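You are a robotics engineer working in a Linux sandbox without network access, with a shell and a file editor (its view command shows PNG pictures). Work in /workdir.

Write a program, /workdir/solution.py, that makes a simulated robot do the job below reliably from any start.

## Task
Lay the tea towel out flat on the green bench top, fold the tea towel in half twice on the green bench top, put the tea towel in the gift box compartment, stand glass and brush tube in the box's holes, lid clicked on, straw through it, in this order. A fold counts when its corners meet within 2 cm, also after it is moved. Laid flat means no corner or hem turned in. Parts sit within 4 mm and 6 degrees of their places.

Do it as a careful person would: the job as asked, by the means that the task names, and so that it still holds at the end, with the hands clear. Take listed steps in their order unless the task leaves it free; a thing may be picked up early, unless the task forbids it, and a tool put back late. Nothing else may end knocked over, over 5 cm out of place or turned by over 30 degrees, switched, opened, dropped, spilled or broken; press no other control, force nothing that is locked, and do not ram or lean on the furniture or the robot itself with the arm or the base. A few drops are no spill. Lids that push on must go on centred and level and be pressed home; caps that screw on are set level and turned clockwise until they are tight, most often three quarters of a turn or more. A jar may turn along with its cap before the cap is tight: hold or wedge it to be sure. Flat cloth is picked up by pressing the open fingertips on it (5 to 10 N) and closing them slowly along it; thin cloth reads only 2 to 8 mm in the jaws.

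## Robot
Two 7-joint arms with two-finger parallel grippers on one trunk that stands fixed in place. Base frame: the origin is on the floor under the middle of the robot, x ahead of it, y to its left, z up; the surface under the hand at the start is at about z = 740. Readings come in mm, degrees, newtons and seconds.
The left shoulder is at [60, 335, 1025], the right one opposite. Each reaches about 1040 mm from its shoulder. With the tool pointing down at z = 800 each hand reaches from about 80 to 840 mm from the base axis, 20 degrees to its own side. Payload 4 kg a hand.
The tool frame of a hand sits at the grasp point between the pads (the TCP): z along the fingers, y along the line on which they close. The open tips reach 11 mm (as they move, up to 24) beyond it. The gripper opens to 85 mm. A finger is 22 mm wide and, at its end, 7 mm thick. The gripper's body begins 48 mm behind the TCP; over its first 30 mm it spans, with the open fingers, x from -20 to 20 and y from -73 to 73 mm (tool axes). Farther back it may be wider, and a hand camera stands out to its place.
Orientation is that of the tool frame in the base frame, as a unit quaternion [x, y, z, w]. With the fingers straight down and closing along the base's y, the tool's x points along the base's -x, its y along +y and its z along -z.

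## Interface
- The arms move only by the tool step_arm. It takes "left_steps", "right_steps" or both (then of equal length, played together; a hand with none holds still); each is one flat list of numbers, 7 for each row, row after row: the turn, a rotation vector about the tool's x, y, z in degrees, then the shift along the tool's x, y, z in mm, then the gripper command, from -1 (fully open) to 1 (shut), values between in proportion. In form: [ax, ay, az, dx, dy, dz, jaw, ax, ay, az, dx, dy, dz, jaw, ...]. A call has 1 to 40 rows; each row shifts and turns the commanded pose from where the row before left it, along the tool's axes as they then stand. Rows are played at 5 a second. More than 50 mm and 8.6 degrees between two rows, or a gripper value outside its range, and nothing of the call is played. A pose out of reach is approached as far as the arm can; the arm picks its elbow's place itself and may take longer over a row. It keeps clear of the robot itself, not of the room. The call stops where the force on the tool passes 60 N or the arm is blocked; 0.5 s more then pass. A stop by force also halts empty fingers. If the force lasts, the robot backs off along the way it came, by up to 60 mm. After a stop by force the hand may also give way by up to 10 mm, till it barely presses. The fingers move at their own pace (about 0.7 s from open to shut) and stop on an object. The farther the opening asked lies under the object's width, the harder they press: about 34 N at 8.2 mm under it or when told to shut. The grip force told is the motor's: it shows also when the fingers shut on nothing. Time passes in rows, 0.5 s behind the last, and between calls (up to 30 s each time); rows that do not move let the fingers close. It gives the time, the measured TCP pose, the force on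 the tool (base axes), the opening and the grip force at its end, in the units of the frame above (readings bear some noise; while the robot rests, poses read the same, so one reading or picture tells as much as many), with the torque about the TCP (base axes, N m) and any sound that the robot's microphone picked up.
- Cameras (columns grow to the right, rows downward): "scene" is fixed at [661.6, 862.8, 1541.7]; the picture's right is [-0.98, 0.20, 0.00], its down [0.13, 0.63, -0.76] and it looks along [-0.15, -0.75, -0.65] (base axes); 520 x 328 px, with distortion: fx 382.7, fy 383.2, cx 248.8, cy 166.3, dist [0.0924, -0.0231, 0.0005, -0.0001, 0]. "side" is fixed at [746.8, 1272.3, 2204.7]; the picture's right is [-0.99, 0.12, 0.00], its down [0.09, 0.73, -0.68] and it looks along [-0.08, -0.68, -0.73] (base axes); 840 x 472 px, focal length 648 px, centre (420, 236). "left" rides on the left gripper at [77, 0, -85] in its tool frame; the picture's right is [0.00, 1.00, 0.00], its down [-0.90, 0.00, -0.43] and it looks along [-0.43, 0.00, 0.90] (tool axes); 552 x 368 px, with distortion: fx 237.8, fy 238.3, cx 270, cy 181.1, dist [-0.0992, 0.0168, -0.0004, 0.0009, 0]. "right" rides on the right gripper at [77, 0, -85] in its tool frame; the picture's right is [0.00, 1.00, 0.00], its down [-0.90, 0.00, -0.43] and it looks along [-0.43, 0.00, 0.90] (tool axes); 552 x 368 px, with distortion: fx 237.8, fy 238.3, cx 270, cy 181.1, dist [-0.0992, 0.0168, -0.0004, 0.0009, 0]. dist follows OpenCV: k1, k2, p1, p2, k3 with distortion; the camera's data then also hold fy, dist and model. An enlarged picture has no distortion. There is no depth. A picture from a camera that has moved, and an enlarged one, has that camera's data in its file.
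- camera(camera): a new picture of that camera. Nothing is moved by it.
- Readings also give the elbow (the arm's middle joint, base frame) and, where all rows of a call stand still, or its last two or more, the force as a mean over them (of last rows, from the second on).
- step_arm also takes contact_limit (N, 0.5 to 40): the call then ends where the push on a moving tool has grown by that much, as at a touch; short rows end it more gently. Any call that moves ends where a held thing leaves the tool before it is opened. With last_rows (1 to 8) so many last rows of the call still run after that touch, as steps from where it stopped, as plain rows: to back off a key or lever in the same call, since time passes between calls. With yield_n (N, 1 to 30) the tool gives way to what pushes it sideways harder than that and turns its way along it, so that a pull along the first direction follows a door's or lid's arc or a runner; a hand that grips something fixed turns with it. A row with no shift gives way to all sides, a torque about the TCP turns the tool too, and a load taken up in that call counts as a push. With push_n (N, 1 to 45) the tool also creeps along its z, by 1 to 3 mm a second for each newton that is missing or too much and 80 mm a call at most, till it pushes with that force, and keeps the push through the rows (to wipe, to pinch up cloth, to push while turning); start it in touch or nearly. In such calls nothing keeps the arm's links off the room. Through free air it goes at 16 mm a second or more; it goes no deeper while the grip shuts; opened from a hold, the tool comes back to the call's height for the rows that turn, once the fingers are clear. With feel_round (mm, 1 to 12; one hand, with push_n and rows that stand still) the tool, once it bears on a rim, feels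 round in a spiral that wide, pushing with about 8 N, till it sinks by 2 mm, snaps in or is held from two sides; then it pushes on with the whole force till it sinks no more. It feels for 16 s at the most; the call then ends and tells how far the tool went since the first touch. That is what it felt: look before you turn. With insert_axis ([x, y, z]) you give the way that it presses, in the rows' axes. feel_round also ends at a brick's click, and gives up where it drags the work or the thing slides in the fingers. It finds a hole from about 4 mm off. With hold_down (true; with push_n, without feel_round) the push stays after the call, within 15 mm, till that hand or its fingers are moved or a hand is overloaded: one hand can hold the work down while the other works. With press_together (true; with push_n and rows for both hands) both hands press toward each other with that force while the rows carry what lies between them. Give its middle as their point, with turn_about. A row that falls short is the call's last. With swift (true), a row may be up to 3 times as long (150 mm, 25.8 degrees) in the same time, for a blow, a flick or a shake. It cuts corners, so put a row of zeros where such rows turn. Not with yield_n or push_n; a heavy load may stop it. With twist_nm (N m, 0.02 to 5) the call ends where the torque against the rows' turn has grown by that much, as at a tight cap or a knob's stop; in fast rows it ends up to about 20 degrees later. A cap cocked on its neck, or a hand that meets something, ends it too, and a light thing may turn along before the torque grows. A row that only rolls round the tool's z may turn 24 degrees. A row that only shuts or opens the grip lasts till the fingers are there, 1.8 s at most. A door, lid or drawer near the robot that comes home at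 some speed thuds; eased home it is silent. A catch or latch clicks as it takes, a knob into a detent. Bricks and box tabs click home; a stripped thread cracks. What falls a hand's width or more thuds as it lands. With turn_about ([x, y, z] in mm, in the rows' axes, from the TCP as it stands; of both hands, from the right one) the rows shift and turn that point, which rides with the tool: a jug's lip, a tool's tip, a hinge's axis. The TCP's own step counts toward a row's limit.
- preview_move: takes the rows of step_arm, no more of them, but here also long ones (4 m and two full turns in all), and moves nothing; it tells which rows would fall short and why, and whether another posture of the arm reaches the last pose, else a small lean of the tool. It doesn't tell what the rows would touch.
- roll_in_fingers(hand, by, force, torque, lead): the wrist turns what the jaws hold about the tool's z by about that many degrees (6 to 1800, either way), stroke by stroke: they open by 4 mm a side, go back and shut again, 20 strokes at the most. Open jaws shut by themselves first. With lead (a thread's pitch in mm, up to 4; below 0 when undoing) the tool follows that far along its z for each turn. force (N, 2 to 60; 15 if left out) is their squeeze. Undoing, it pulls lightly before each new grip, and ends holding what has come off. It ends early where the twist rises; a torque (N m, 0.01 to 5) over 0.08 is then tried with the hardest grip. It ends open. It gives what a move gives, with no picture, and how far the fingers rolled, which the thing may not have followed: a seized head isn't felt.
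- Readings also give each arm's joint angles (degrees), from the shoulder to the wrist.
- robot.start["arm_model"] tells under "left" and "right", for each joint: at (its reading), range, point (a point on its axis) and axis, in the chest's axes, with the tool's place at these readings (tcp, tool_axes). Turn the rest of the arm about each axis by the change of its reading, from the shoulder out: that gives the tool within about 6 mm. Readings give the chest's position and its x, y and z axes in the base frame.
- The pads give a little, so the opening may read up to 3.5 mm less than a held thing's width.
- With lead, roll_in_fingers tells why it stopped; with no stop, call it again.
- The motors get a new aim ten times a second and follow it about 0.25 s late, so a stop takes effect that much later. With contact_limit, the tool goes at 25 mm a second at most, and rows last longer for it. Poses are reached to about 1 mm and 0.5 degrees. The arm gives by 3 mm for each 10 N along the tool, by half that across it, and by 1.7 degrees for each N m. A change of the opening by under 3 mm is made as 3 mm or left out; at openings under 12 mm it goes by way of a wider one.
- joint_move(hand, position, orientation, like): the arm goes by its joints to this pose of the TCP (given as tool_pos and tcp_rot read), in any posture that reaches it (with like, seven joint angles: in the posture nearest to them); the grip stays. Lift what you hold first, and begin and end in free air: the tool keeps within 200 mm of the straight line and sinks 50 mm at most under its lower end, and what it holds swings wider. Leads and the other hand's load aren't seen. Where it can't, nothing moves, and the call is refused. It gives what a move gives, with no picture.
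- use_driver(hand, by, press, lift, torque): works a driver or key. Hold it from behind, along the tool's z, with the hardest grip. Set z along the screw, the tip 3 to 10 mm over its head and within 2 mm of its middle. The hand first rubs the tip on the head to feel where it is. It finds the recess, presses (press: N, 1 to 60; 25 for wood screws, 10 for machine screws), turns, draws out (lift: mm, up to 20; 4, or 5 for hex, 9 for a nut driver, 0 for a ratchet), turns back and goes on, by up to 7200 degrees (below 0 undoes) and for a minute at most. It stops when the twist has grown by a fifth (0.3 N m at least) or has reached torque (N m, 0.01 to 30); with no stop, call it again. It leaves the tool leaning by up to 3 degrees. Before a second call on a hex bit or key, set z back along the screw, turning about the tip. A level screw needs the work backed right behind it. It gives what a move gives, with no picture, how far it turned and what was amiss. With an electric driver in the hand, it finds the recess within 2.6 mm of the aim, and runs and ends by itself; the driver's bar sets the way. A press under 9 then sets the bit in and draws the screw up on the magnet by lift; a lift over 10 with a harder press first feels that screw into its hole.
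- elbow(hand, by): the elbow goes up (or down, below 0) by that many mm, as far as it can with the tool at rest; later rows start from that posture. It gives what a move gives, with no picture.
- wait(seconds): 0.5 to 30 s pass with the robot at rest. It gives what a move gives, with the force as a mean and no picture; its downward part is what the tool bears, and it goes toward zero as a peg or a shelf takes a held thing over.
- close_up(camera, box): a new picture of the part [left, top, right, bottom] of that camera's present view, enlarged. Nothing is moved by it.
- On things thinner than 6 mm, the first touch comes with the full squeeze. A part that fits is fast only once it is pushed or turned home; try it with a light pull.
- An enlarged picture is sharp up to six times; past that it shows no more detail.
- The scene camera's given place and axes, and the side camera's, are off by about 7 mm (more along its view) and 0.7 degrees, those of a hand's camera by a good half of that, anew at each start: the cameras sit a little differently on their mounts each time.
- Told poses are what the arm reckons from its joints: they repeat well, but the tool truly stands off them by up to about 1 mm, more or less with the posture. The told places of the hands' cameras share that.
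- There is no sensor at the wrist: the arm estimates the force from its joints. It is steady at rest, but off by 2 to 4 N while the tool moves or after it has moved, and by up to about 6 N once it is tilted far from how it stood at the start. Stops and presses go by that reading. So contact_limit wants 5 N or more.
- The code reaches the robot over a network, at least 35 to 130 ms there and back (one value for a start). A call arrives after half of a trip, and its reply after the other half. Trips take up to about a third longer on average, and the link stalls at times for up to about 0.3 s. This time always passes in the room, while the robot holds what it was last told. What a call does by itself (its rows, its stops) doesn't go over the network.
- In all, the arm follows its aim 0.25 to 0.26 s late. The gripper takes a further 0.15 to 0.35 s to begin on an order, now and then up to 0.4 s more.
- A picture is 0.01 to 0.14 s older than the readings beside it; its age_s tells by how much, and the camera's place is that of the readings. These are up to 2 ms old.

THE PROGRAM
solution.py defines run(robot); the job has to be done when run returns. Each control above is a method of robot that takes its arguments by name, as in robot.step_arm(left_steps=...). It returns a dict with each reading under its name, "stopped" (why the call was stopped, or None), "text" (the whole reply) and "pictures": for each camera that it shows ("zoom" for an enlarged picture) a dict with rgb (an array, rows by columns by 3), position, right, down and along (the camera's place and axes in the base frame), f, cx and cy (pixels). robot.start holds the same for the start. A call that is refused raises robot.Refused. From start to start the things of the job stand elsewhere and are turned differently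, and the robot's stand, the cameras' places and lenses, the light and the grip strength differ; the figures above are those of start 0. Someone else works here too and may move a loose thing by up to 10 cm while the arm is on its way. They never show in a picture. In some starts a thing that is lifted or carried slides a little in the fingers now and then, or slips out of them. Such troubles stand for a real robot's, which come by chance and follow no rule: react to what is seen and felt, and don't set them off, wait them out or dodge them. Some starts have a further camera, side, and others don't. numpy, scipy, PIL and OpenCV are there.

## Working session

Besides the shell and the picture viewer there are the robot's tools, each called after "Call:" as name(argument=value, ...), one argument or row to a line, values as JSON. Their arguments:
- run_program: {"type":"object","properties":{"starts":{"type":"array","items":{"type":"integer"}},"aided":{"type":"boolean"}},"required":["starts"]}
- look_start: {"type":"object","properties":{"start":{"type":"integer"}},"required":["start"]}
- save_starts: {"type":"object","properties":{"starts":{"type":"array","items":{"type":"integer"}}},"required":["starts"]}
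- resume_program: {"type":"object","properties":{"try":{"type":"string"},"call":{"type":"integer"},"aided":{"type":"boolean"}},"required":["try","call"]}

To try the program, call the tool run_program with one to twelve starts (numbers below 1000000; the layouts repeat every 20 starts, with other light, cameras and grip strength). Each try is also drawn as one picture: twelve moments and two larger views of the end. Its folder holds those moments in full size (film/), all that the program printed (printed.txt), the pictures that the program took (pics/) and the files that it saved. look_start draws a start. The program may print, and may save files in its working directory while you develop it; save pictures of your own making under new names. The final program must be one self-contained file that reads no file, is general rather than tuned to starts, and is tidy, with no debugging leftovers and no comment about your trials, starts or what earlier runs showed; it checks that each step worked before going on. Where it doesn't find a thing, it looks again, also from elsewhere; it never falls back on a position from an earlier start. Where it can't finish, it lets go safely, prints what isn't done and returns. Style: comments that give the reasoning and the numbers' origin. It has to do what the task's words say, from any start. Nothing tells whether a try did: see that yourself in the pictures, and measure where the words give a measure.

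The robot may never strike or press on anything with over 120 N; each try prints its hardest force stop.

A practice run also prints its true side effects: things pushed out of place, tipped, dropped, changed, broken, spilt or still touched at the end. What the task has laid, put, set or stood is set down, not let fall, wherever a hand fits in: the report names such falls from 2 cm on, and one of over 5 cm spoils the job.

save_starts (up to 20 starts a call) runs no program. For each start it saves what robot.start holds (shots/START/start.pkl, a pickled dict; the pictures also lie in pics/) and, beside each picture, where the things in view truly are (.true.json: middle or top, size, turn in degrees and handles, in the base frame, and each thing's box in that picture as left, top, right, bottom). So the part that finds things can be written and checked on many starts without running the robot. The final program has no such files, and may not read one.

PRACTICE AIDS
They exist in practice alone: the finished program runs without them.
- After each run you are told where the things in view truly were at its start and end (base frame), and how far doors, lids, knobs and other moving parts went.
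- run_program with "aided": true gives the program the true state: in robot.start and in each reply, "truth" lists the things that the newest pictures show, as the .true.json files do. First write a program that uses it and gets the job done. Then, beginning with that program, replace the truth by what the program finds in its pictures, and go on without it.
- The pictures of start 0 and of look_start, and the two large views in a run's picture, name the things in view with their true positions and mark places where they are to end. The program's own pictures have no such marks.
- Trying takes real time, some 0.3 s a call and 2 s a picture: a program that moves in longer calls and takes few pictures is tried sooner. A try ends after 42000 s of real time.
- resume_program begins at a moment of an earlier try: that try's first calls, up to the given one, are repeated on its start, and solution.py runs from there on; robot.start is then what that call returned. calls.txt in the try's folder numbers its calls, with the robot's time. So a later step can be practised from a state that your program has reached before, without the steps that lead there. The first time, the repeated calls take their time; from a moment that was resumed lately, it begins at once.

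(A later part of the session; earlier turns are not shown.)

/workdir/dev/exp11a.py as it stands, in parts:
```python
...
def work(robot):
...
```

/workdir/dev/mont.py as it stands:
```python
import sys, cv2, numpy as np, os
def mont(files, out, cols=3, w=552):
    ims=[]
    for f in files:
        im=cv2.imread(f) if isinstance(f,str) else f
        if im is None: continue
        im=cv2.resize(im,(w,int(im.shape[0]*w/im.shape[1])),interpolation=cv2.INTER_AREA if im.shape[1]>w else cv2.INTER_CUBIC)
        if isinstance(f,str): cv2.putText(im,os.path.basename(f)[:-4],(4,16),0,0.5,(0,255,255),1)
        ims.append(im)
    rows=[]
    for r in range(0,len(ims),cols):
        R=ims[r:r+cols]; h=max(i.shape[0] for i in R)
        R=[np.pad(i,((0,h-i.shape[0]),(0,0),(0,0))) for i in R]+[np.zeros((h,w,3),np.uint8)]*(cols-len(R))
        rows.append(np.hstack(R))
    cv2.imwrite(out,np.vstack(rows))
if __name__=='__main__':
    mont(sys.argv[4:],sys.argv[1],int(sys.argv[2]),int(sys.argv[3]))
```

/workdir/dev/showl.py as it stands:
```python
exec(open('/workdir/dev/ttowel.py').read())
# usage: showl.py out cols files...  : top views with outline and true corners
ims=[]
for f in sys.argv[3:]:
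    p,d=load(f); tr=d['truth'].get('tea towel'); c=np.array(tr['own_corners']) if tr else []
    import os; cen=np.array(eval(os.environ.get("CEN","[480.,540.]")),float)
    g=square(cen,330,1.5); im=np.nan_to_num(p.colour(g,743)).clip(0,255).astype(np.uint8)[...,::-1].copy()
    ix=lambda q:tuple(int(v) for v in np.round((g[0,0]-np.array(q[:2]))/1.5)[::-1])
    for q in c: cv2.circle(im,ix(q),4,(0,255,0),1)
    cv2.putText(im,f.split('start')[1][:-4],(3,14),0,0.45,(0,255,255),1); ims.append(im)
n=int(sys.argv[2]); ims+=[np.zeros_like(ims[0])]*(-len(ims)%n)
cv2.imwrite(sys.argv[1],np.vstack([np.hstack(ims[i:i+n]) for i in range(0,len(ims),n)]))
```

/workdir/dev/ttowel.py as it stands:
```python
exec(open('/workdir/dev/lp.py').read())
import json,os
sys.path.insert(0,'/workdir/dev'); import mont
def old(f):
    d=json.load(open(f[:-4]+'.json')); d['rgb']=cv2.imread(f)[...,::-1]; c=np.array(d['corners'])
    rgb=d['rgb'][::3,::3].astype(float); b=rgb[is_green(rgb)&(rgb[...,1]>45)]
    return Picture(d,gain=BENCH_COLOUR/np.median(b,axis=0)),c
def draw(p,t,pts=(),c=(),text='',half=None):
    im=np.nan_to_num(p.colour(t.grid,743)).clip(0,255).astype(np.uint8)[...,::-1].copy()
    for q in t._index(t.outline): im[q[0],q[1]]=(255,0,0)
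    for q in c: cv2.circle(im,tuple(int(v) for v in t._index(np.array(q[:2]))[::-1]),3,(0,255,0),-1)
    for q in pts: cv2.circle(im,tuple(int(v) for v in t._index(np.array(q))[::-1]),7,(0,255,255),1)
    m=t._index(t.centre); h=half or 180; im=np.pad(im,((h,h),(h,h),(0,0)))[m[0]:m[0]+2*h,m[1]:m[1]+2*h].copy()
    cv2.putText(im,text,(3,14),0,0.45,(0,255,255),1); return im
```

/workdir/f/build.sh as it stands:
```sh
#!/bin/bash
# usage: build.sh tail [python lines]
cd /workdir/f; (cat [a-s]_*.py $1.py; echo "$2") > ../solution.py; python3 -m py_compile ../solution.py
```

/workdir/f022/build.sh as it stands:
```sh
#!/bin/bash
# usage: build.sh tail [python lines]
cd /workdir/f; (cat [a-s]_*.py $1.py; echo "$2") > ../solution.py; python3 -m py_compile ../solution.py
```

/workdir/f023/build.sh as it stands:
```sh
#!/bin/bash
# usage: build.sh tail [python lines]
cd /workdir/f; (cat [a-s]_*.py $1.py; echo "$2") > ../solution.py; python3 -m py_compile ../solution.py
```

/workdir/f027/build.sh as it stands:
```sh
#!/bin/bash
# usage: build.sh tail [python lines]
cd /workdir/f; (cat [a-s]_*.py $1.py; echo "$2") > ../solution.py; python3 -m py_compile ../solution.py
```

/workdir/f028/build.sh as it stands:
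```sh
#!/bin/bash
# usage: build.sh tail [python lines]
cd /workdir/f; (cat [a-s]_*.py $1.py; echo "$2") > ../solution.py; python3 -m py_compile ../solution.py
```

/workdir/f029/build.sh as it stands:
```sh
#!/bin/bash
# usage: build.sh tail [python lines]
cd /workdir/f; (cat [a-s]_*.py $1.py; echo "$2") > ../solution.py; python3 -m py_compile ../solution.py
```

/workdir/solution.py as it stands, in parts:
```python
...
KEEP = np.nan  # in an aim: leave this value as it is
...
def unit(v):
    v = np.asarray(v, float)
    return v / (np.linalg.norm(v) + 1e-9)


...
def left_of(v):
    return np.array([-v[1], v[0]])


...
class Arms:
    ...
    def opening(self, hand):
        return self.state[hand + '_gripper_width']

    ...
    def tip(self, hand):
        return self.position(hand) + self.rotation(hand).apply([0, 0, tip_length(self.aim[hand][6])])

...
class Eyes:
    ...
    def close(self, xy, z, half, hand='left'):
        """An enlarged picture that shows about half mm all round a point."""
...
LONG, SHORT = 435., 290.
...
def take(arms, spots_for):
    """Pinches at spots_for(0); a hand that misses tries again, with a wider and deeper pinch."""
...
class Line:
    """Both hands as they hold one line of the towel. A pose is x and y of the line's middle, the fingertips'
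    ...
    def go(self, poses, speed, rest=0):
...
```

View /workdir/v/c.png

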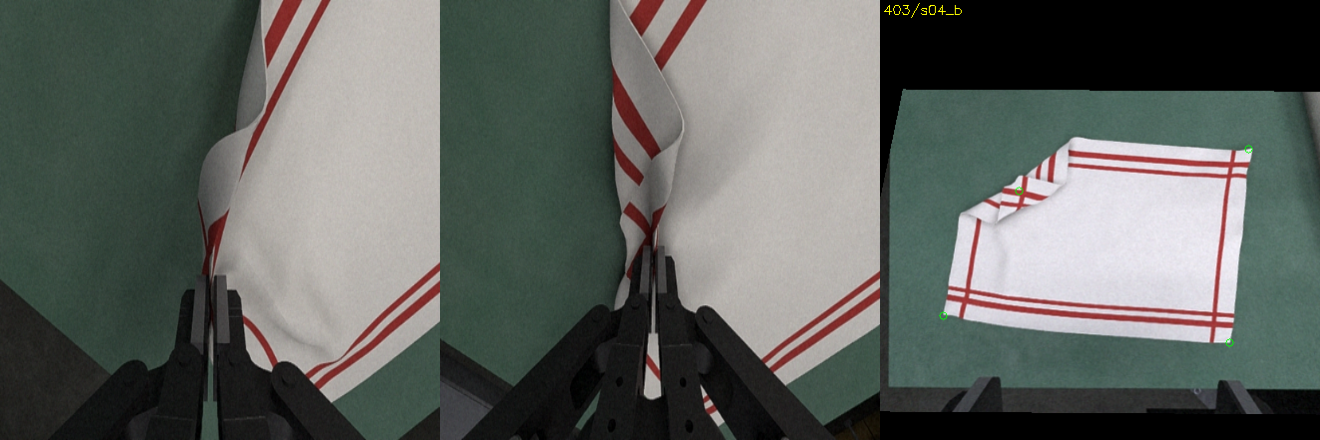

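```bash
cd /workdir; for d in runs/029_start*; do echo "== $d"; grep -E '^(LONG|SLANT|THIRD|STATE|FAILED)|^LOOK [0-9]+ state' $d/log.txt | sed -E 's/^LOOK ([0-9]+) state.*/#\1/; s/THIRD \[[^]]*\] /T/; s/patches //; s/sides //; s/LONG ([0-9]+).*/L\1/; s/SLANT /S/' | tr '\n' ' ' | sed -E 's/ L([0-9])/\nL\1/g' | cut -c1-330; echo; done
```

```text
== runs/029_start402
#11 STATE 0.2 [0, 0, 0, 56] [71, 171, 149, 292] skew -48  0 0 None
L416 #13 STATE 0.4 [0, 0, 173, 0] [151, 381, 67, 410] skew 127  0 1 None
L459 S-0.2 T383 [-1.0, 2.7] #16 STATE 1.0 [398, 423, 540, 128] [292, 435, 282, 423] skew 23  0 0 0 #17 STATE 1.0 [461, 432, 542, 544] [295, 435, 297, 415] skew 19 ironed 0 0 0 

== runs/029_start403
#11 STATE 0.2 [0, 468, 0, 0] [92, 170, 205, 263] skew -49  0 0 None
L490 S-0.5 T384 [-15.0, -7.4] #14 STATE 1.0 [182, 522, 481, 220] [288, 433, 276, 418] skew 28  0 0 0 #15 STATE 1.0 [425, 531, 508, 245] [291, 433, 277, 433] skew 23 ironed 0 0 0
L477 S-0.2 T372 [-17.0, -3.9] #18 STATE 0.9 [0, 490, 443, 229] [276, 433, 275, 412] skew 42  0 0 0
L515 S-0.4 T389 [0.5, 2.6] #21 STATE 1.0 [216, 555, 542, 103] [273, 433, 279, 429] skew 30  0 0 0
L485 S-0.3 T387 [-19.5, 4.6] #24 STATE 0.9 [0, 495, 441, 137] [282, 435, 261, 420] skew 26  0 0 0
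L509 S-0.4 T392 [0.5, 2.6] #27 STATE 1.0 [180, 535, 551, 92] [274, 435, 277, 427] skew 27  0 0 0
L495 S0.5 T401 [-1.5, 13.1] #30 STATE 0.9 [153, 578, 351, 252] [278, 429, 252, 401] skew -65  0 0 3
L492 S0.3 T400 [2.0, 11.1] #33 STATE 0.9 [344, 497, 202, 103] [279, 417, 280, 405] skew -51  0 0 3 #34 STATE 0.9 [0, 526, 254, 90] [257, 420, 272, 423] skew -57  1 0 None
L430 #36 STATE 0.4 [407, 279, 519, 114] [141, 286, 204, 461] skew -71  0 1 None
L393 #38 STATE 0.4 [0, 315, 150, 0] [185, 375, 171, 284] skew 145  0 2 None #39 STATE 0.3 [0, 243, 0, 0] [186, 185, 128, 221] skew 48  0 0 None
L0 #41 STATE 0.3 [4, 0, 0, 236] [172, 152, 171, 239] skew -87  0 1 None
L333 #43 STATE 0.3 [0, 0, 47, 47] [85, 312, 34, 362] skew 48  0 2 None #44 STATE 0.2 [227, 0, 0, 0] [166, 197, 98, 197] skew 71  0 0 None
L496 S-0.3 T383 [-14.5, -4.4] #47 STATE 0.9 [234, 0, 553, 139] [277, 400, 275, 417] skew 69  0 0 0
L505 S-0.3 T390 [-33.0, -18.9] #50 STATE 0.9 [297, 456, 443, 0] [283, 437, 231, 426] skew 46  0 0 0
L513 S-0.4 T395 [0.5, 2.6] #53 STATE 1.0 [330, 558, 569, 135] [288, 435, 276, 432] skew 26  0 0 0 #54 STATE 1.0 [479, 551, 560, 216] [294, 427, 280, 439] skew 25 ironed 0 0 0
L490 S-0.2 T386 [-33.5, -15.4] FAILED the towel does not lie flat ['lay_flat'] 

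== runs/029_start404
#10 STATE 0.2 [0, 429, 0, 222] [107, 155, 194, 251] skew -80  0 0 None
L485 S0.5 T411 [1.5, 9.8] #13 STATE 0.9 [330, 573, 479, 213] [270, 433, 291, 393] skew -33  0 0 3
L466 #15 STATE 0.6 [555, 0, 49, 0] [146, 453, 91, 451] skew 77  0 0 None
L468 S-0.4 T392 [1.0, 1.8] #18 STATE 1.0 [353, 589, 495, 402] [282, 437, 294, 432] skew 4  0 0 0 #19 STATE 1.0 [465, 591, 481, 452] [288, 437, 295, 434] skew 8 ironed 0 0 0 

== runs/029_start405
#11 STATE 0.2 [315, 438, 6, 11] [229, 209, 187, 97] skew -105  0 0 None
L478 S0.3 T409 [0.5, 19.8] #14 STATE 0.9 [213, 558, 495, 0] [273, 433, 277, 414] skew -36  0 0 3
L469 S-0.3 T391 [-2.0, -1.7] #17 STATE 1.0 [573, 483, 465, 396] [295, 435, 289, 430] skew 8  0 0 0 FAILED the arm does not reach its aim ['lay_flat', 'iron', 'move'] #22 STATE 1.0 [596, 472, 447, 409] [297, 435, 291, 435] skew 11  0 0 None #23 STATE 1.0 [600, 483, 443, 465] [297, 433, 295, 432] skew 1 ironed 0 0 None 

== runs/029_start406
#11 STATE 0.2 [0, 468, 0, 13] [76, 177, 166, 283] skew -40  0 0 None
L442 #13 STATE 0.3 [218, 564, 159, 371] [104, 447, 30, 421] skew -42  0 0 None
L496 S0.3 T416 [-2.0, 15.7] #16 STATE 0.9 [382, 459, 461, 243] [272, 436, 270, 412] skew -46  0 0 3 #17 STATE 0.9 [13, 479, 465, 60] [248, 435, 263, 412] skew -36  1 0 None
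L505 S0.4 T414 [-2.5, 15.2] #20 STATE 1.0 [384, 456, 470, 303] [276, 433, 259, 428] skew -27  0 0 3 #21 STATE 1.0 [114, 472, 461, 285] [266, 436, 261, 438] skew -30  1 0 None #22 STATE 1.0 [578, 468, 445, 468] [294, 432, 277, 441] skew -21 ironed 1 0 None #23 STATE 1.0 [560, 517, 465, 67] [295, 436, 270, 418] skew -9  2 0 None
L468 S-0.3 T378 [-0.5, 0.2] #26 STATE 1.0 [258, 542, 515, 423] [279, 440, 289, 421] skew 7  0 0 0 #27 STATE 1.0 [263, 551, 551, 434] [296, 438, 291, 419] skew 2 ironed 0 0 0 #28 STATE 1.0 [258, 537, 571, 405] [279, 441, 292, 435] skew 4  1 0 None #29 STATE 1.0 [254, 546, 562, 443] [277, 440, 294, 438] skew 2 ironed 1 0 None FAIL

== runs/029_start408
#10 STATE 0.2 [0, 0, 2, 119] [63, 179, 171, 232] skew -74  0 0 None
L507 S-0.4 T389 [-1.5, 1.3] #13 STATE 1.0 [513, 549, 600, 378] [285, 435, 293, 421] skew 34  0 0 0 #14 STATE 1.0 [486, 562, 589, 391] [283, 433, 294, 420] skew 32 ironed 0 0 0 #15 STATE 1.0 [364, 562, 589, 315] [294, 436, 294, 411] skew 17  1 0 None #16 STATE 1.0 [405, 582, 589, 326] [295, 436, 294, 421] skew 12 ironed 1 0 None
L495 S0.0 T359 [-3.0, -0.7] #19 STATE 0.9 [389, 436, 470, 486] [262, 433, 293, 407] skew 22  0 0 0 #20 STATE 0.9 [0, 429, 465, 162] [232, 434, 279, 423] skew 19  1 0 None
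L492 S-0.4 T388 [-2.5, 0.3] #23 STATE 1.0 [234, 569, 526, 101] [280, 438, 279, 426] skew 19  0 0 0 #24 STATE 1.0 [391, 571, 528, 452] [292, 438, 298, 435] skew 8 ironed 0 0 0 

== runs/029_start410
#11 STATE 0.2 [0, 0, 276, 288] [70, 261, 117, 231] skew 81  0 0 None
L448 #13 STATE 0.4 [0, 0, 409, 409] [55, 457, 18, 471] skew 3  0 0 None
L456 #15 STATE 0.5 [0, 519, 0, 846] [161, 462, 62, 361] skew -46  0 0 None FAILED the towel slipped out of the fingers ['lay_flat', 'stretch', 'draw_out', 'lead'] #20 STATE 0.4 [393, 87, 0, 0] [37, 455, 70, 439] skew 45  0 0 None
L472 S-0.2 T378 [-16.5, -6.0] #23 STATE 1.0 [222, 382, 481, 209] [294, 430, 274, 405] skew 30  0 0 0
L511 S-0.4 T393 [-1.5, 0.0] #26 STATE 1.0 [141, 454, 486, 438] [280, 435, 289, 429] skew 36  0 0 0 #27 STATE 1.0 [209, 465, 479, 418] [291, 433, 288, 423] skew 34 ironed 0 0 0 #28 STATE 1.0 [139, 454, 501, 213] [285, 435, 281, 420] skew 37  1 0 None
L444 #30 STATE 0.3 [0, 0, 150, 150] [38, 470, 28, 450] skew 10  0 0 None
L436 #32 STATE 0.4 [186, 526, 0, 0] [54, 426, 79, 439] skew -48  0 0 None
L445 #34 STATE 0.4 [0, 0, 409, 409] [62, 469, 19, 450] skew -19  0 0 None
L448 S0.5 T399 [-2.0, 10.5] #37 STATE 0.7 [362, 549, 0, 735] [289, 379, 186, 406] skew -66  0 0 3 #38 STATE 0.7 [342, 555, 0, 0] [283, 383, 181, 414] skew -61  1 0 None
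L492 S0.2 T410 [-2.0, 27.5] #41 STATE 0.9 [0, 474, 333, 99] [265, 436, 266, 409] skew -67  0 0 3
L444 S-0.5 T400 [-1.5, 1.5] #44 STATE 1.0 [164, 553, 580, 303] [274, 439, 291, 430] skew -8  0 0 0 #45 STATE 1.0 [414, 567, 587, 468] [294, 438, 295, 435] skew -4 ironed 0 0 0 FAILED the first fold is askew ['fold_once'] #51 STATE 0.5 [0, 549, 0, 0] [145, 442, 132, 433] skew -2  0 0 None #52 STATE 0.3 [0, 418, 0, 0] [106, 208, 1
L443 #54 STATE 0.3 [0, 0, 456, 456] [104, 452, 20, 421] skew -38  0 0 None
L457 #56 STATE 0.5 [0, 452, 0, 0] [135, 478, 4, 443] skew -36  0 0 None
L490 S0.2 T410 [0.0, 20.0] #59 STATE 1.0 [351, 445, 391, 272] [271, 439, 287, 395] skew -41  0 0 3 FAILED the arm does not reach its aim ['lay_flat', 'iron', 'move'] #64 STATE 1.0 [380, 436, 317, 447] [286, 433, 285, 410] skew -20  0 0 None #65 STATE 1.0 [537, 418, 375, 542] [284, 438, 291, 433] skew -19 ironed 0 0 None 

== runs/029_start413
#11 STATE 0.2 [0, 517, 218, 357] [83, 269, 58, 240] skew 6  0 0 None
L495 S-0.4 T388 [-3.5, 0.2] #14 STATE 0.9 [265, 483, 465, 465] [266, 433, 293, 430] skew 39  0 0 0 #15 STATE 0.9 [207, 474, 468, 463] [265, 431, 293, 426] skew 35  1 0 None
L504 S-0.4 T393 [-16.5, -12.3] #18 STATE 1.0 [153, 562, 519, 225] [292, 435, 269, 427] skew 39  0 0 0
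L476 S0.3 T415 [6.0, 19.7] #21 STATE 0.6 [135, 461, 0, 256] [266, 420, 110, 414] skew -167  0 0 3
L434 #23 STATE 0.4 [0, 0, 222, 222] [124, 457, 7, 387] skew -79  0 1 None
L444 #25 STATE 0.5 [0, 418, 391, 391] [196, 471, 9, 446] skew -33  0 0 None
L491 S0.4 T403 [4.0, 22.7] #28 STATE 0.9 [252, 533, 15, 20] [275, 430, 255, 417] skew -48  0 0 3
L460 S-0.4 T386 [-2.5, -0.8] #31 STATE 1.0 [479, 447, 407, 290] [284, 436, 283, 422] skew 4  0 0 0 #32 STATE 1.0 [522, 501, 337, 326] [285, 436, 282, 421] skew -13 ironed 0 0 0
L471 S-0.3 T384 [-1.0, -1.3] #35 STATE 1.0 [355, 519, 501, 308] [280, 438, 286, 415] skew -2  0 0 0 #36 STATE 1.0 [495, 526, 524, 456] [292, 436, 295, 432] skew 2 ironed 0 0 0 

== runs/029_start415
#10 STATE 0.2 [0, 0, 306, 245] [169, 202, 86, 244] skew 109  0 0 None
L421 #12 STATE 0.3 [0, 0, 200, 0] [114, 400, 77, 406] skew 21  0 1 None
L463 S-0.2 T392 [1.0, 0.8] #15 STATE 1.0 [297, 504, 463, 427] [288, 436, 284, 420] skew 9  0 0 0 #16 STATE 1.0 [486, 483, 452, 513] [294, 436, 289, 431] skew 3 ironed 0 0 0 

== runs/029_start417
#11 STATE 0.2 [0, 0, 0, 38] [132, 226, 122, 187] skew 64  0 0 None
L507 S-0.6 T403 [-0.5, -0.6] #14 STATE 1.0 [294, 535, 526, 339] [274, 436, 288, 427] skew 20  0 0 0 #15 STATE 1.0 [472, 562, 537, 443] [291, 438, 295, 436] skew 9 ironed 0 0 0 

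== runs/029_start418
#11 STATE 0.2 [0, 0, 0, 101] [28, 233, 122, 281] skew -83  0 0 None
L491 S-0.4 T381 [-3.5, -0.8] #14 STATE 1.0 [0, 558, 585, 420] [295, 435, 291, 417] skew 8  0 0 0 #15 STATE 1.0 [416, 560, 582, 459] [295, 436, 295, 427] skew 8 ironed 0 0 0 

== runs/029_start419
#10 STATE 0.2 [0, 495, 0, 18] [85, 165, 205, 269] skew -85  0 0 None
L491 S-0.3 T385 [-3.0, 2.7] #13 STATE 0.9 [0, 481, 441, 252] [277, 435, 287, 409] skew 30  0 0 0
L504 S-0.3 T380 [-35.0, -13.8] #16 STATE 1.0 [0, 501, 558, 213] [297, 438, 264, 412] skew 32  0 0 0 #17 STATE 1.0 [495, 533, 567, 263] [293, 440, 266, 438] skew 28 ironed 0 0 0
L485 S-0.4 T394 [0.5, 3.2] #20 STATE 1.0 [247, 418, 438, 123] [290, 436, 280, 438] skew 28  0 0 0 #21 STATE 1.0 [542, 407, 441, 416] [294, 437, 291, 438] skew 16 ironed 0 0 0 
```

```bash
cd /workdir; R=runs/029_start; python3 dev/showl.py v/a.png 4 ${R}403/s21_state.png ${R}403/s27_state.png ${R}403/s54_state.png ${R}406/s27_state.png ${R}408/s14_state.png ${R}408/s19_state.png ${R}410/s27_state.png ${R}413/s14_state.png ${R}413/s32_state.png ${R}419/s13_state.png ${R}402/s16_state.png ${R}402/s17_state.png; python3 -c "
import cv2
a=cv2.imread('v/a.png');print(a.shape)"
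```

```text
(1323, 1764, 3)
```

View /workdir/v/a.png

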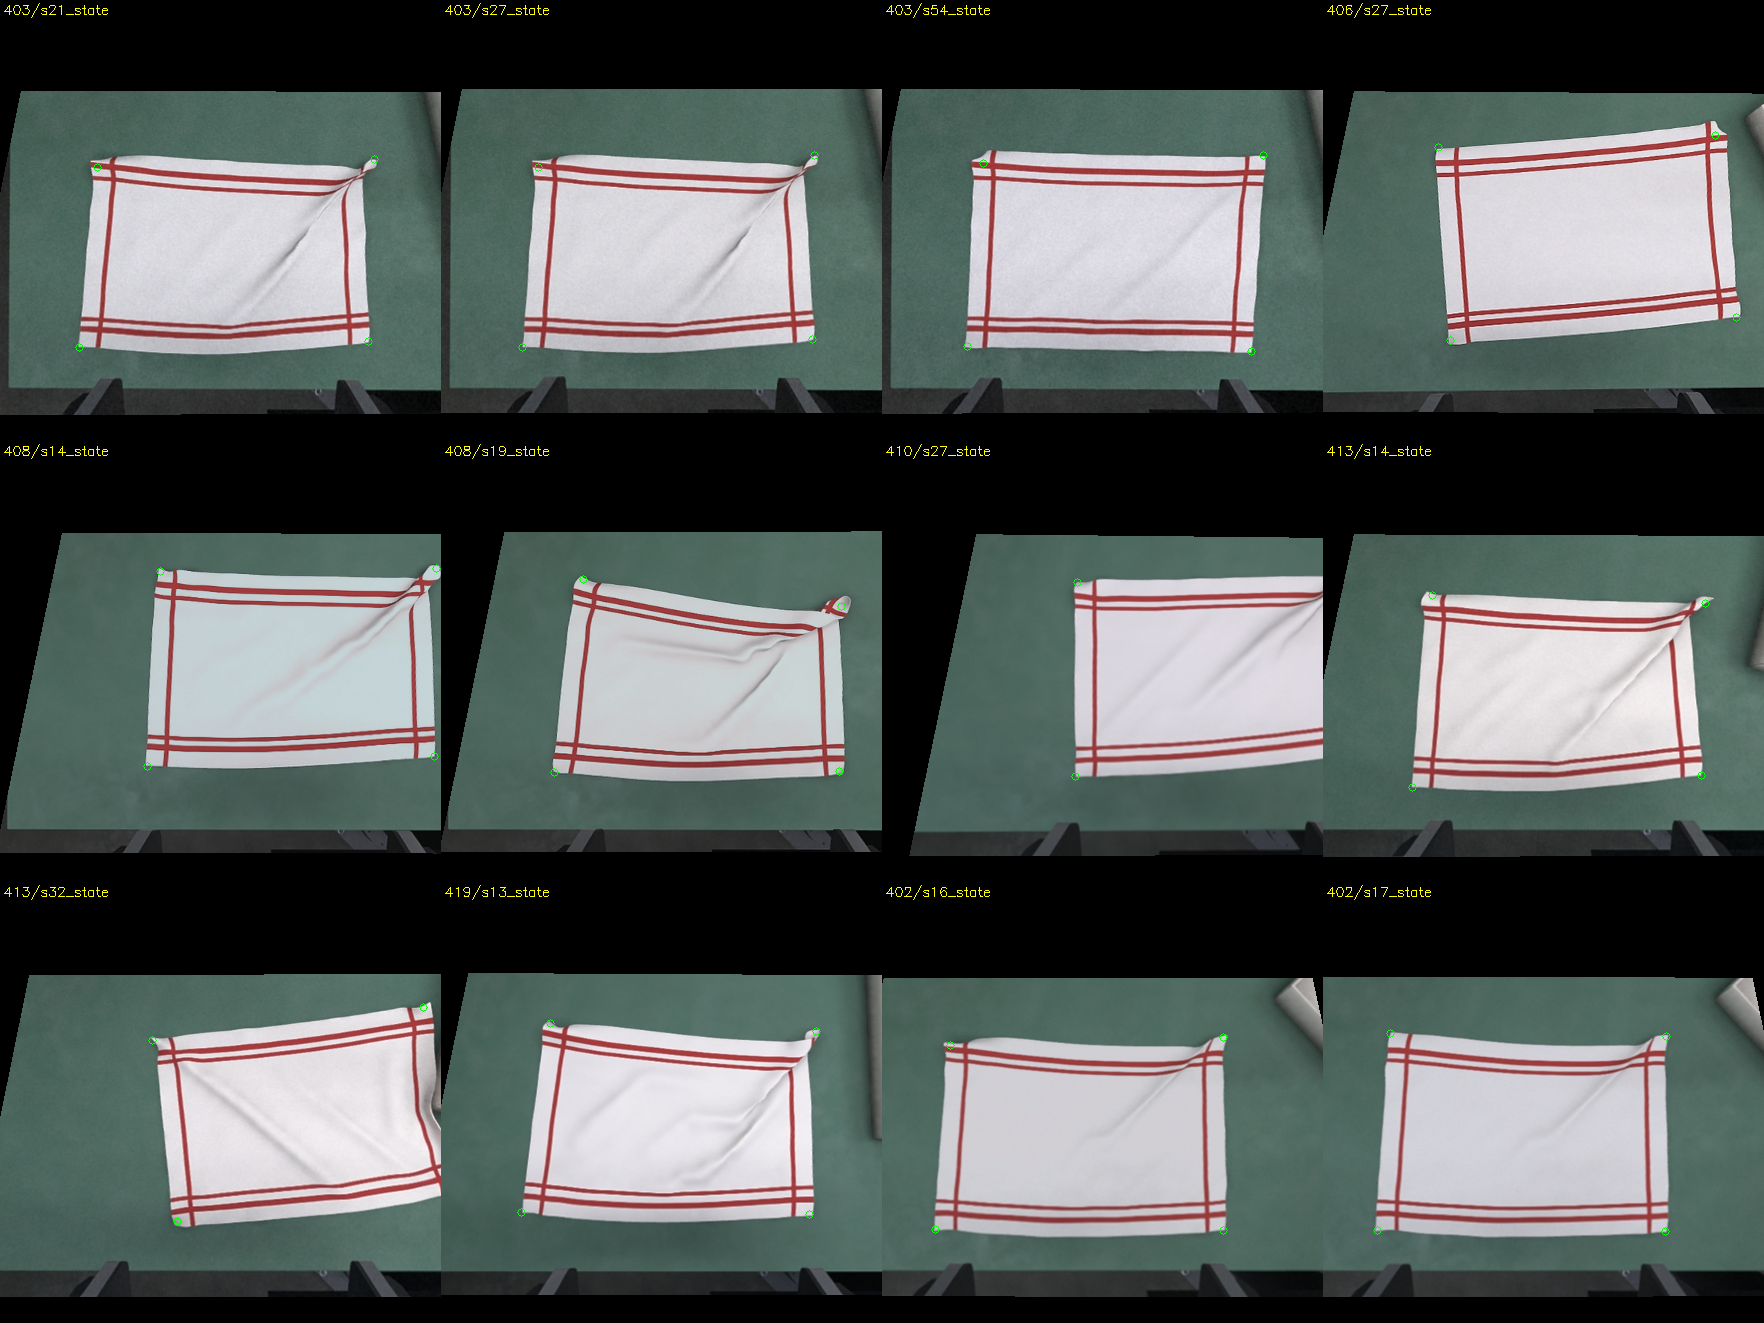

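```bash
cd /workdir; for d in runs/029_start*; do awk -v d=${d#runs/029_start} '/^THIRD/{t=$0; p=""; on=1} /^  PINCH/{if(on) p=p" | "$2" "$3" "$6" "$7" lean"$11$12" w "$NF} /^STATE/{if(on){print d, t, p, "=>", $4,$5,$6,$7; on=0}}' $d/log.txt; done | sed -E 's/THIRD \[[^]]*\]//' | grep -v "right OK.*right\|right OK"; cat runs/029_start403/calls.txt | sed -n '96,114p' | cut -c1-150
```

```text
402  383 [-1.0, 2.7]  | left OK yaw 215 lean[-1.3,1.8] w 3.1 => [398, 423, 540, 128]
403  384 [-15.0, -7.4]  | left OK yaw 211 lean[-1.3,1.6] w 2.4 => [182, 522, 481, 220]
403  372 [-17.0, -3.9]  | left OK yaw 207 lean[-1.0,1.5] w 2.4 => [0, 490, 443, 229]
403  389 [0.5, 2.6]  | left OK yaw 203 lean[-0.8,1.8] w 2.4 => [216, 555, 542, 103]
403  387 [-19.5, 4.6]  | left OK yaw 209 lean[-1.0,2.0] w 3.1 => [0, 495, 441, 137]
403  392 [0.5, 2.6]  | left OK yaw 203 lean[-0.6,1.9] w 2.4 => [180, 535, 551, 92]
403  383 [-14.5, -4.4]  | left MISS yaw 208 lean[-1.2,1.5] w 0.0 | left OK yaw 208 lean[-0.9,2.1] w 2.8 => [234, 0, 553, 139]
403  390 [-33.0, -18.9]  | left OK yaw 209 lean[-0.7,1.8] w 2.4 => [297, 456, 443, 0]
403  395 [0.5, 2.6]  | left OK yaw 203 lean[-0.9,1.6] w 2.4 => [330, 558, 569, 135]
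404  392 [1.0, 1.8]  | left OK yaw 203 lean[-1.1,1.8] w 2.7 => [353, 589, 495, 402]
405  391 [-2.0, -1.7]  | left OK yaw 207 lean[-1.4,1.8] w 2.9 => [573, 483, 465, 396]
406  378 [-0.5, 0.2]  | left OK yaw 202 lean[-0.7,1.8] w 2.4 => [258, 542, 515, 423]
408  389 [-1.5, 1.3]  | left OK yaw 204 lean[-0.7,2.2] w 2.0 => [513, 549, 600, 378]
408  359 [-3.0, -0.7]  | left OK yaw 206 lean[-0.7,2.0] w 2.3 => [389, 436, 470, 486]
408  388 [-2.5, 0.3]  | left OK yaw 206 lean[-0.6,2.0] w 2.3 => [234, 569, 526, 101]
410  378 [-16.5, -6.0]  | left OK yaw 206 lean[-1.0,1.7] w 2.9 => [222, 382, 481, 209]
410  393 [-1.5, 0.0]  | left OK yaw 204 lean[-1.0,1.5] w 13.1 => [141, 454, 486, 438]
410  400 [-1.5, 1.5]  | left OK yaw 207 lean[-1.0,1.9] w 2.3 => [164, 553, 580, 303]
413  388 [-3.5, 0.2]  | left OK yaw 208 lean[-0.9,1.8] w 2.5 => [265, 483, 465, 465]
413  393 [-16.5, -12.3]  | left OK yaw 208 lean[-1.2,1.7] w 2.5 => [153, 562, 519, 225]
413  386 [-2.5, -0.8]  | left OK yaw 205 lean[-0.6,1.7] w 3.2 => [479, 447, 407, 290]
413  384 [-1.0, -1.3]  | left OK yaw 203 lean[-0.7,2.3] w 2.5 => [355, 519, 501, 308]
415  392 [1.0, 0.8]  | left OK yaw 217 lean[-1.1,1.6] w 2.5 => [297, 504, 463, 427]
417  403 [-0.5, -0.6]  | left OK yaw 206 lean[-1.4,1.8] w 2.8 => [294, 535, 526, 339]
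418  381 [-3.5, -0.8]  | left OK yaw 204 lean[-0.6,2.1] w 2.8 => [0, 558, 585, 420]
419  385 [-3.0, 2.7]  | left OK yaw 208 lean[-1.1,2.2] w 2.4 => [0, 481, 441, 252]
419  380 [-35.0, -13.8]  | left MISS yaw 209 lean[-1.0,2.1] w 0.0 | left OK yaw 209 lean[-0.9,1.6] w 2.8 => [0, 501, 558, 213]
419  394 [0.5, 3.2]  | left OK yaw 204 lean[-0.8,1.9] w 2.8 => [247, 418, 438, 123]
96 221.0 s step_arm
97 223.6 s step_arm
98 226.9 s step_arm
99 230.3 s step_arm
100 232.8 s step_arm
101 235.4 s step_arm
102 235.4 s close_up
103 237.8 s step_arm
104 238.8 s step_arm
105 239.7 s step_arm
106 242.4 s step_arm
107 247.9 s step_arm
108 252.1 s step_arm
109 254.4 s step_arm
110 258.4 s step_arm
111 258.4 s close_up
112 261.4 s step_arm
113 262.3 s step_arm
114 263.3 s step_arm
```

```bash
cd /workdir; R=runs/029_start; python3 dev/showl.py v/a.png 4 ${R}403/s20_diag.png ${R}403/s26_diag.png ${R}419/s19_diag.png ${R}408/s22_diag.png ${R}404/s17_diag.png ${R}415/s14_diag.png ${R}418/s13_diag.png ${R}403/s13_diag.png ${R}403/s29_diag.png ${R}404/s12_diag.png ${R}419/s15_diag.png ${R}413/s17_diag.png
```

```text
(no output)
```

View /workdir/v/a.png

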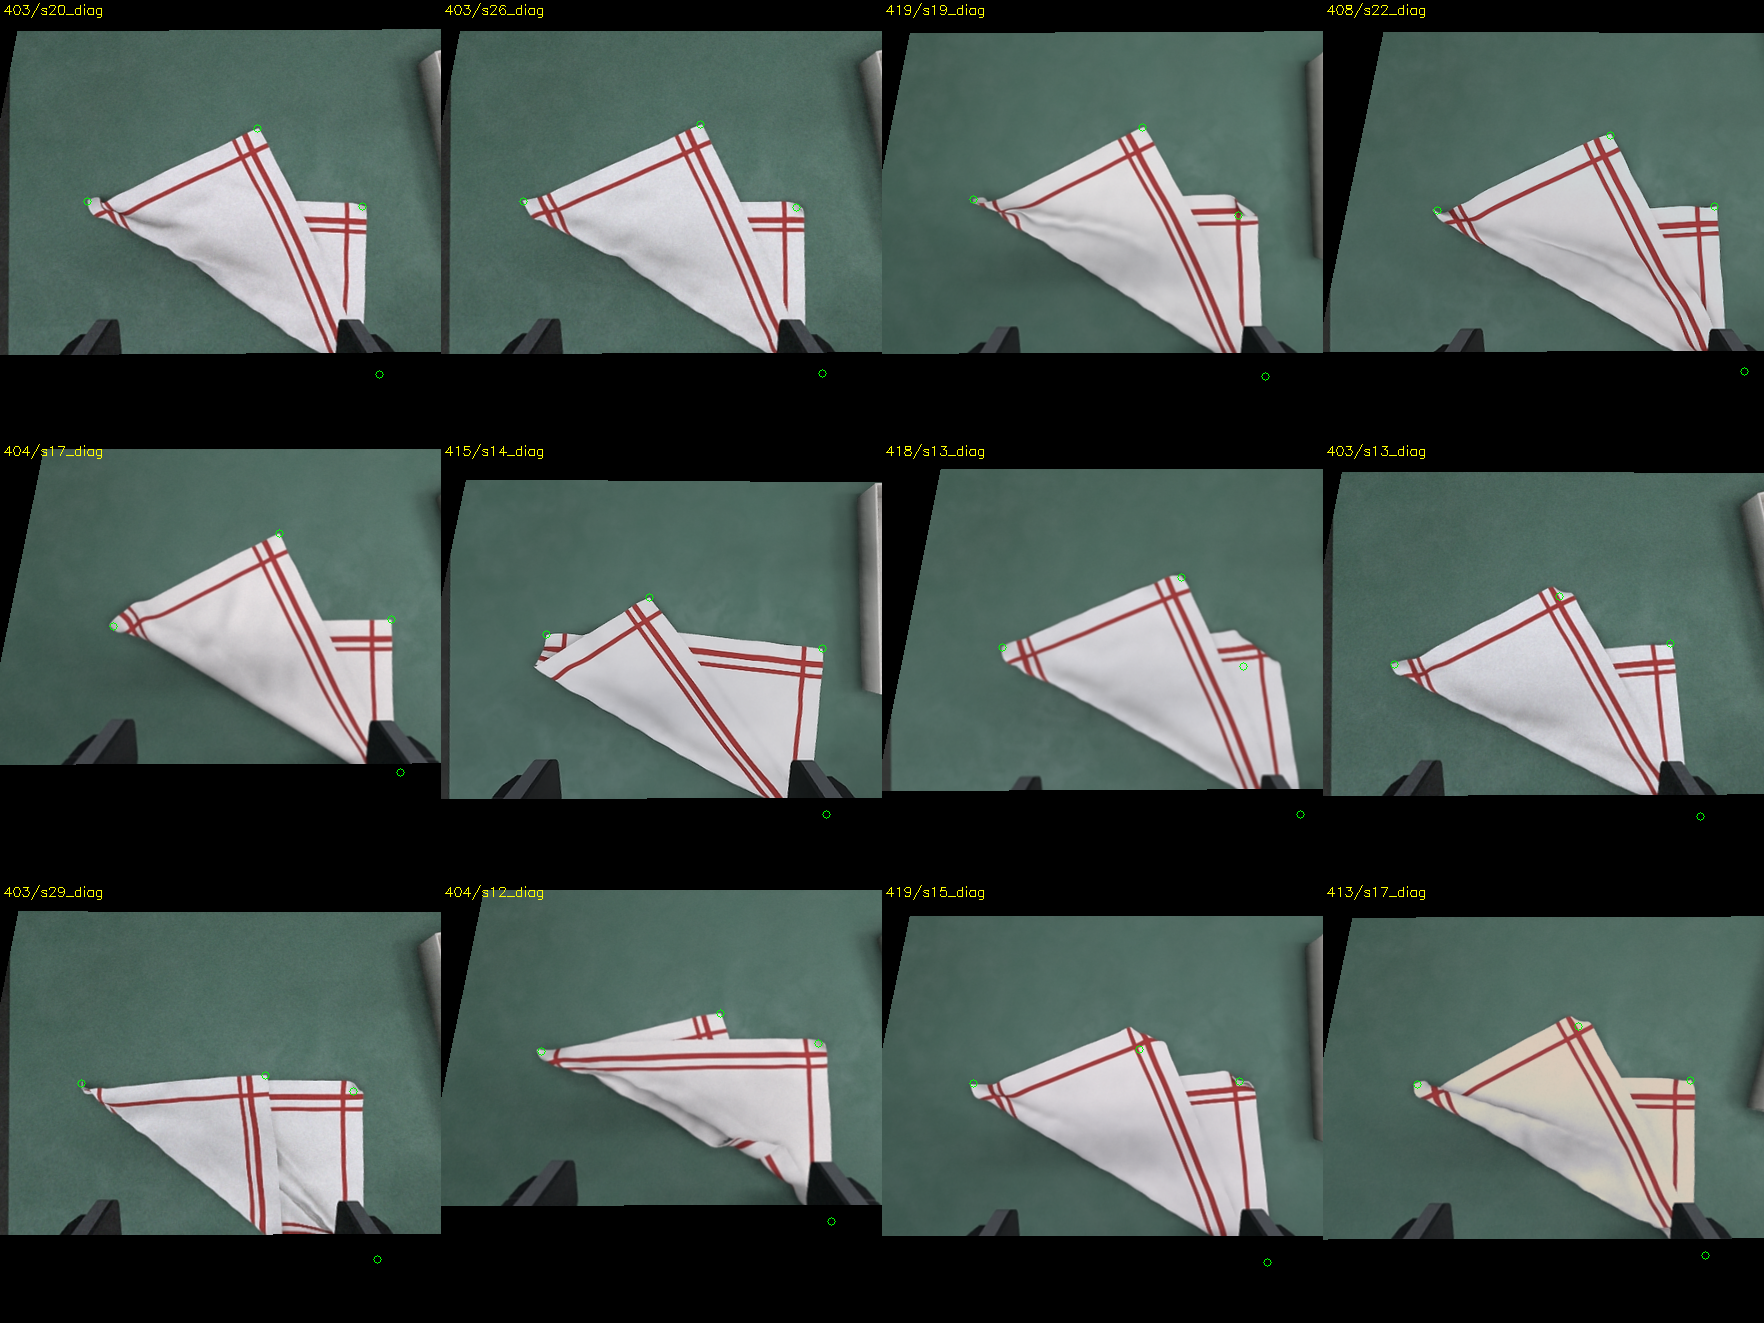

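```bash
cd /workdir; grep -A8 'LOOK 20 diag' runs/029_start403/log.txt | cut -c1-200; cat >> f/t_res.py <<'EOF'
def pk(work, tag):
    arms = work.arms; tip = arms.tip('left'); CFG['tag'] = tag; work.eyes.close(tip[:2], tip[2], 55); t = work.eyes.fresh.get('tea towel')
    if t:
        c = np.array(t['own_corners']); k = c[np.argmin(np.linalg.norm(c - tip, axis=1))]
        print(tag, 'corner-tip', (k - tip).round().tolist(), 'h', round(tip[2] - 740), 'w', arms.opening('left'))
def to_release(work, corner, pin=None, peek=False, end=14, tilt=0):
    arms = work.arms; along = unit(arms.tip('right')[:2] - corner)
    take(arms, lambda more: {'left': (pin or hem_pinch)(corner, along, -left_of(along), 240, more)})
    if peek: pk(work, 'pinch')
    line = Line(arms); span = LONG - 59
    at = lambda x, height, t=0: [work.edge + x, work.y0 + LONG / 2, height, 90, span, t]
    line.go([[KEEP, KEEP, 130, KEEP, KEEP, 0], at(75, 317), at(-30, 307), at(-30, 217)], 38, rest=3)
    if peek: pk(work, 'hang')
    line.go([at(65, 202), at(320, end, tilt)], 26)
    if peek: pk(work, 'laid')
    return line
EOF
f/build.sh t_res "
def exp(robot):
    arms, eyes, work = setup(robot, '029_start403', ['right'])
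    line = to_release(work, np.array(CORNER), peek=True)
    line.let_go([(2, 0, 0, 24), (12, 0, 24, 48), (24, 0, 48, 72), (36, 0, 72, 72), (38, 0, 72, 72), (40, 0, 72, 72)]); pk(work, 'open')
    line.let_go([(40, 20, 72, 72), (40, 65, 72, 72)]); state(work, 'b')
CORNER = $(grep -A4 'LOOK 20 diag' runs/029_start403/log.txt | grep THIRD | sed -E 's/THIRD (\[[^]]*\]).*/\1/')
"; tail -3 solution.py
```

```text
LOOK 20 diag t 235.4 real 1816 ['', 0.55, [482.0, 492.0], 59, 451, 242]
     true [[509, 740, 741], [618, 484, 741], [249, 301, 763], [501, 327, 753]] open 0.57 top 774.0 sides [278, 412, 253, 413] diag 510 196
SLANT -0.4
THIRD [617.5, 481.4] 389 [0.5, 2.6]
  PINCH left OK [588.5, 490.7] yaw 203 W 52 lean [-0.8, 1.8] F 5.1 w 2.4
LOOK 21 state t 258.4 real 1987 ['whole', 0.95, [427.0, 529.0], 89, 443, 297]
     true [[289, 752, 743], [560, 725, 741], [571, 309, 743], [298, 318, 741]] open 0.94 top 758.0 sides [272, 416, 273, 434] diag 525 484
STATE 1.0 patches [216, 555, 542, 103] sides [273, 433, 279, 429] skew 30  0 0 0
  PINCH left OK [554.6, 325.2] yaw 128 W 58 lean [0.0, 0.0] F 3.7 w 2.8
    line.let_go([(40, 20, 72, 72), (40, 65, 72, 72)]); state(work, 'b')
CORNER = [617.5, 481.4]
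```

Call:
resume_program(
  try="029_start403",
  call=102,
  aided=true,
)

```text
start 403: the program ran to its end; ended at 261 s after 14 calls; force stops 0; side effects: none; picture: runs/032_start403/film.png
truly, at the start (base frame, mm): tea towel middle [375.0, 412.0, 762.0], its own corners [[497.0, 489.0, 753.0], [481.0, 415.0, 741.0], [270.0, 330.0, 741.0], [430.0, 448.0, 788.0]], 24% lying open; green bench top top [630.0, 230.0, 740.0], turned 90.0 degrees; gift box compartment top [601.0, 103.0, 744.0], turned 103.0 degrees; gift box middle [609.0, 68.0, 760.0], turned 103.0 degrees; gift glass middle [291.0, -44.0, 801.0], turned 90.0 degrees; short steel straw middle [291.0, -114.0, 822.0], turned 90.0 degrees; green brush tube middle [291.0, -170.0, 801.0], turned 90.0 degrees; dark gift lid middle [291.0, 38.0, 753.0], turned 90.0 degrees; narrow parts tray middle [291.0, -62.0, 754.0], turned -90.0 degrees
truly, at the end (base frame, mm): tea towel middle [429.0, 528.0, 742.0], its own corners [[290.0, 754.0, 743.0], [561.0, 727.0, 741.0], [571.0, 311.0, 743.0], [299.0, 319.0, 741.0]], 93% lying open; green bench top top [630.0, 230.0, 740.0], turned 90.0 degrees; gift box compartment top [601.0, 103.0, 744.0], turned 103.0 degrees; gift box middle [609.0, 68.0, 760.0], turned 103.0 degrees; gift glass middle [291.0, -44.0, 801.0], turned 90.0 degrees; short steel straw middle [291.0, -114.0, 822.0], turned 90.0 degrees; green brush tube middle [291.0, -170.0, 801.0], turned 90.0 degrees; dark gift lid middle [291.0, 38.0, 753.0], turned 90.0 degrees; narrow parts tray middle [291.0, -62.0, 754.0], turned -90.0 degrees
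pinch corner-tip [19.0, 7.0, 2.0] h 25 w 2.4
hang corner-tip [3.0, 21.0, 2.0] h 218 w 2.4
laid corner-tip [3.0, 21.0, 2.0] h 13 w 2.4
open corner-tip [-25.0, 18.0, -14.0] h 15 w 72.1
STATE b 0.95 [213, 553, 533, 74] [273, 435, 279, 429] skew 30 z [3, 1, 3, 1] off [3, 1, 1, 13]
```

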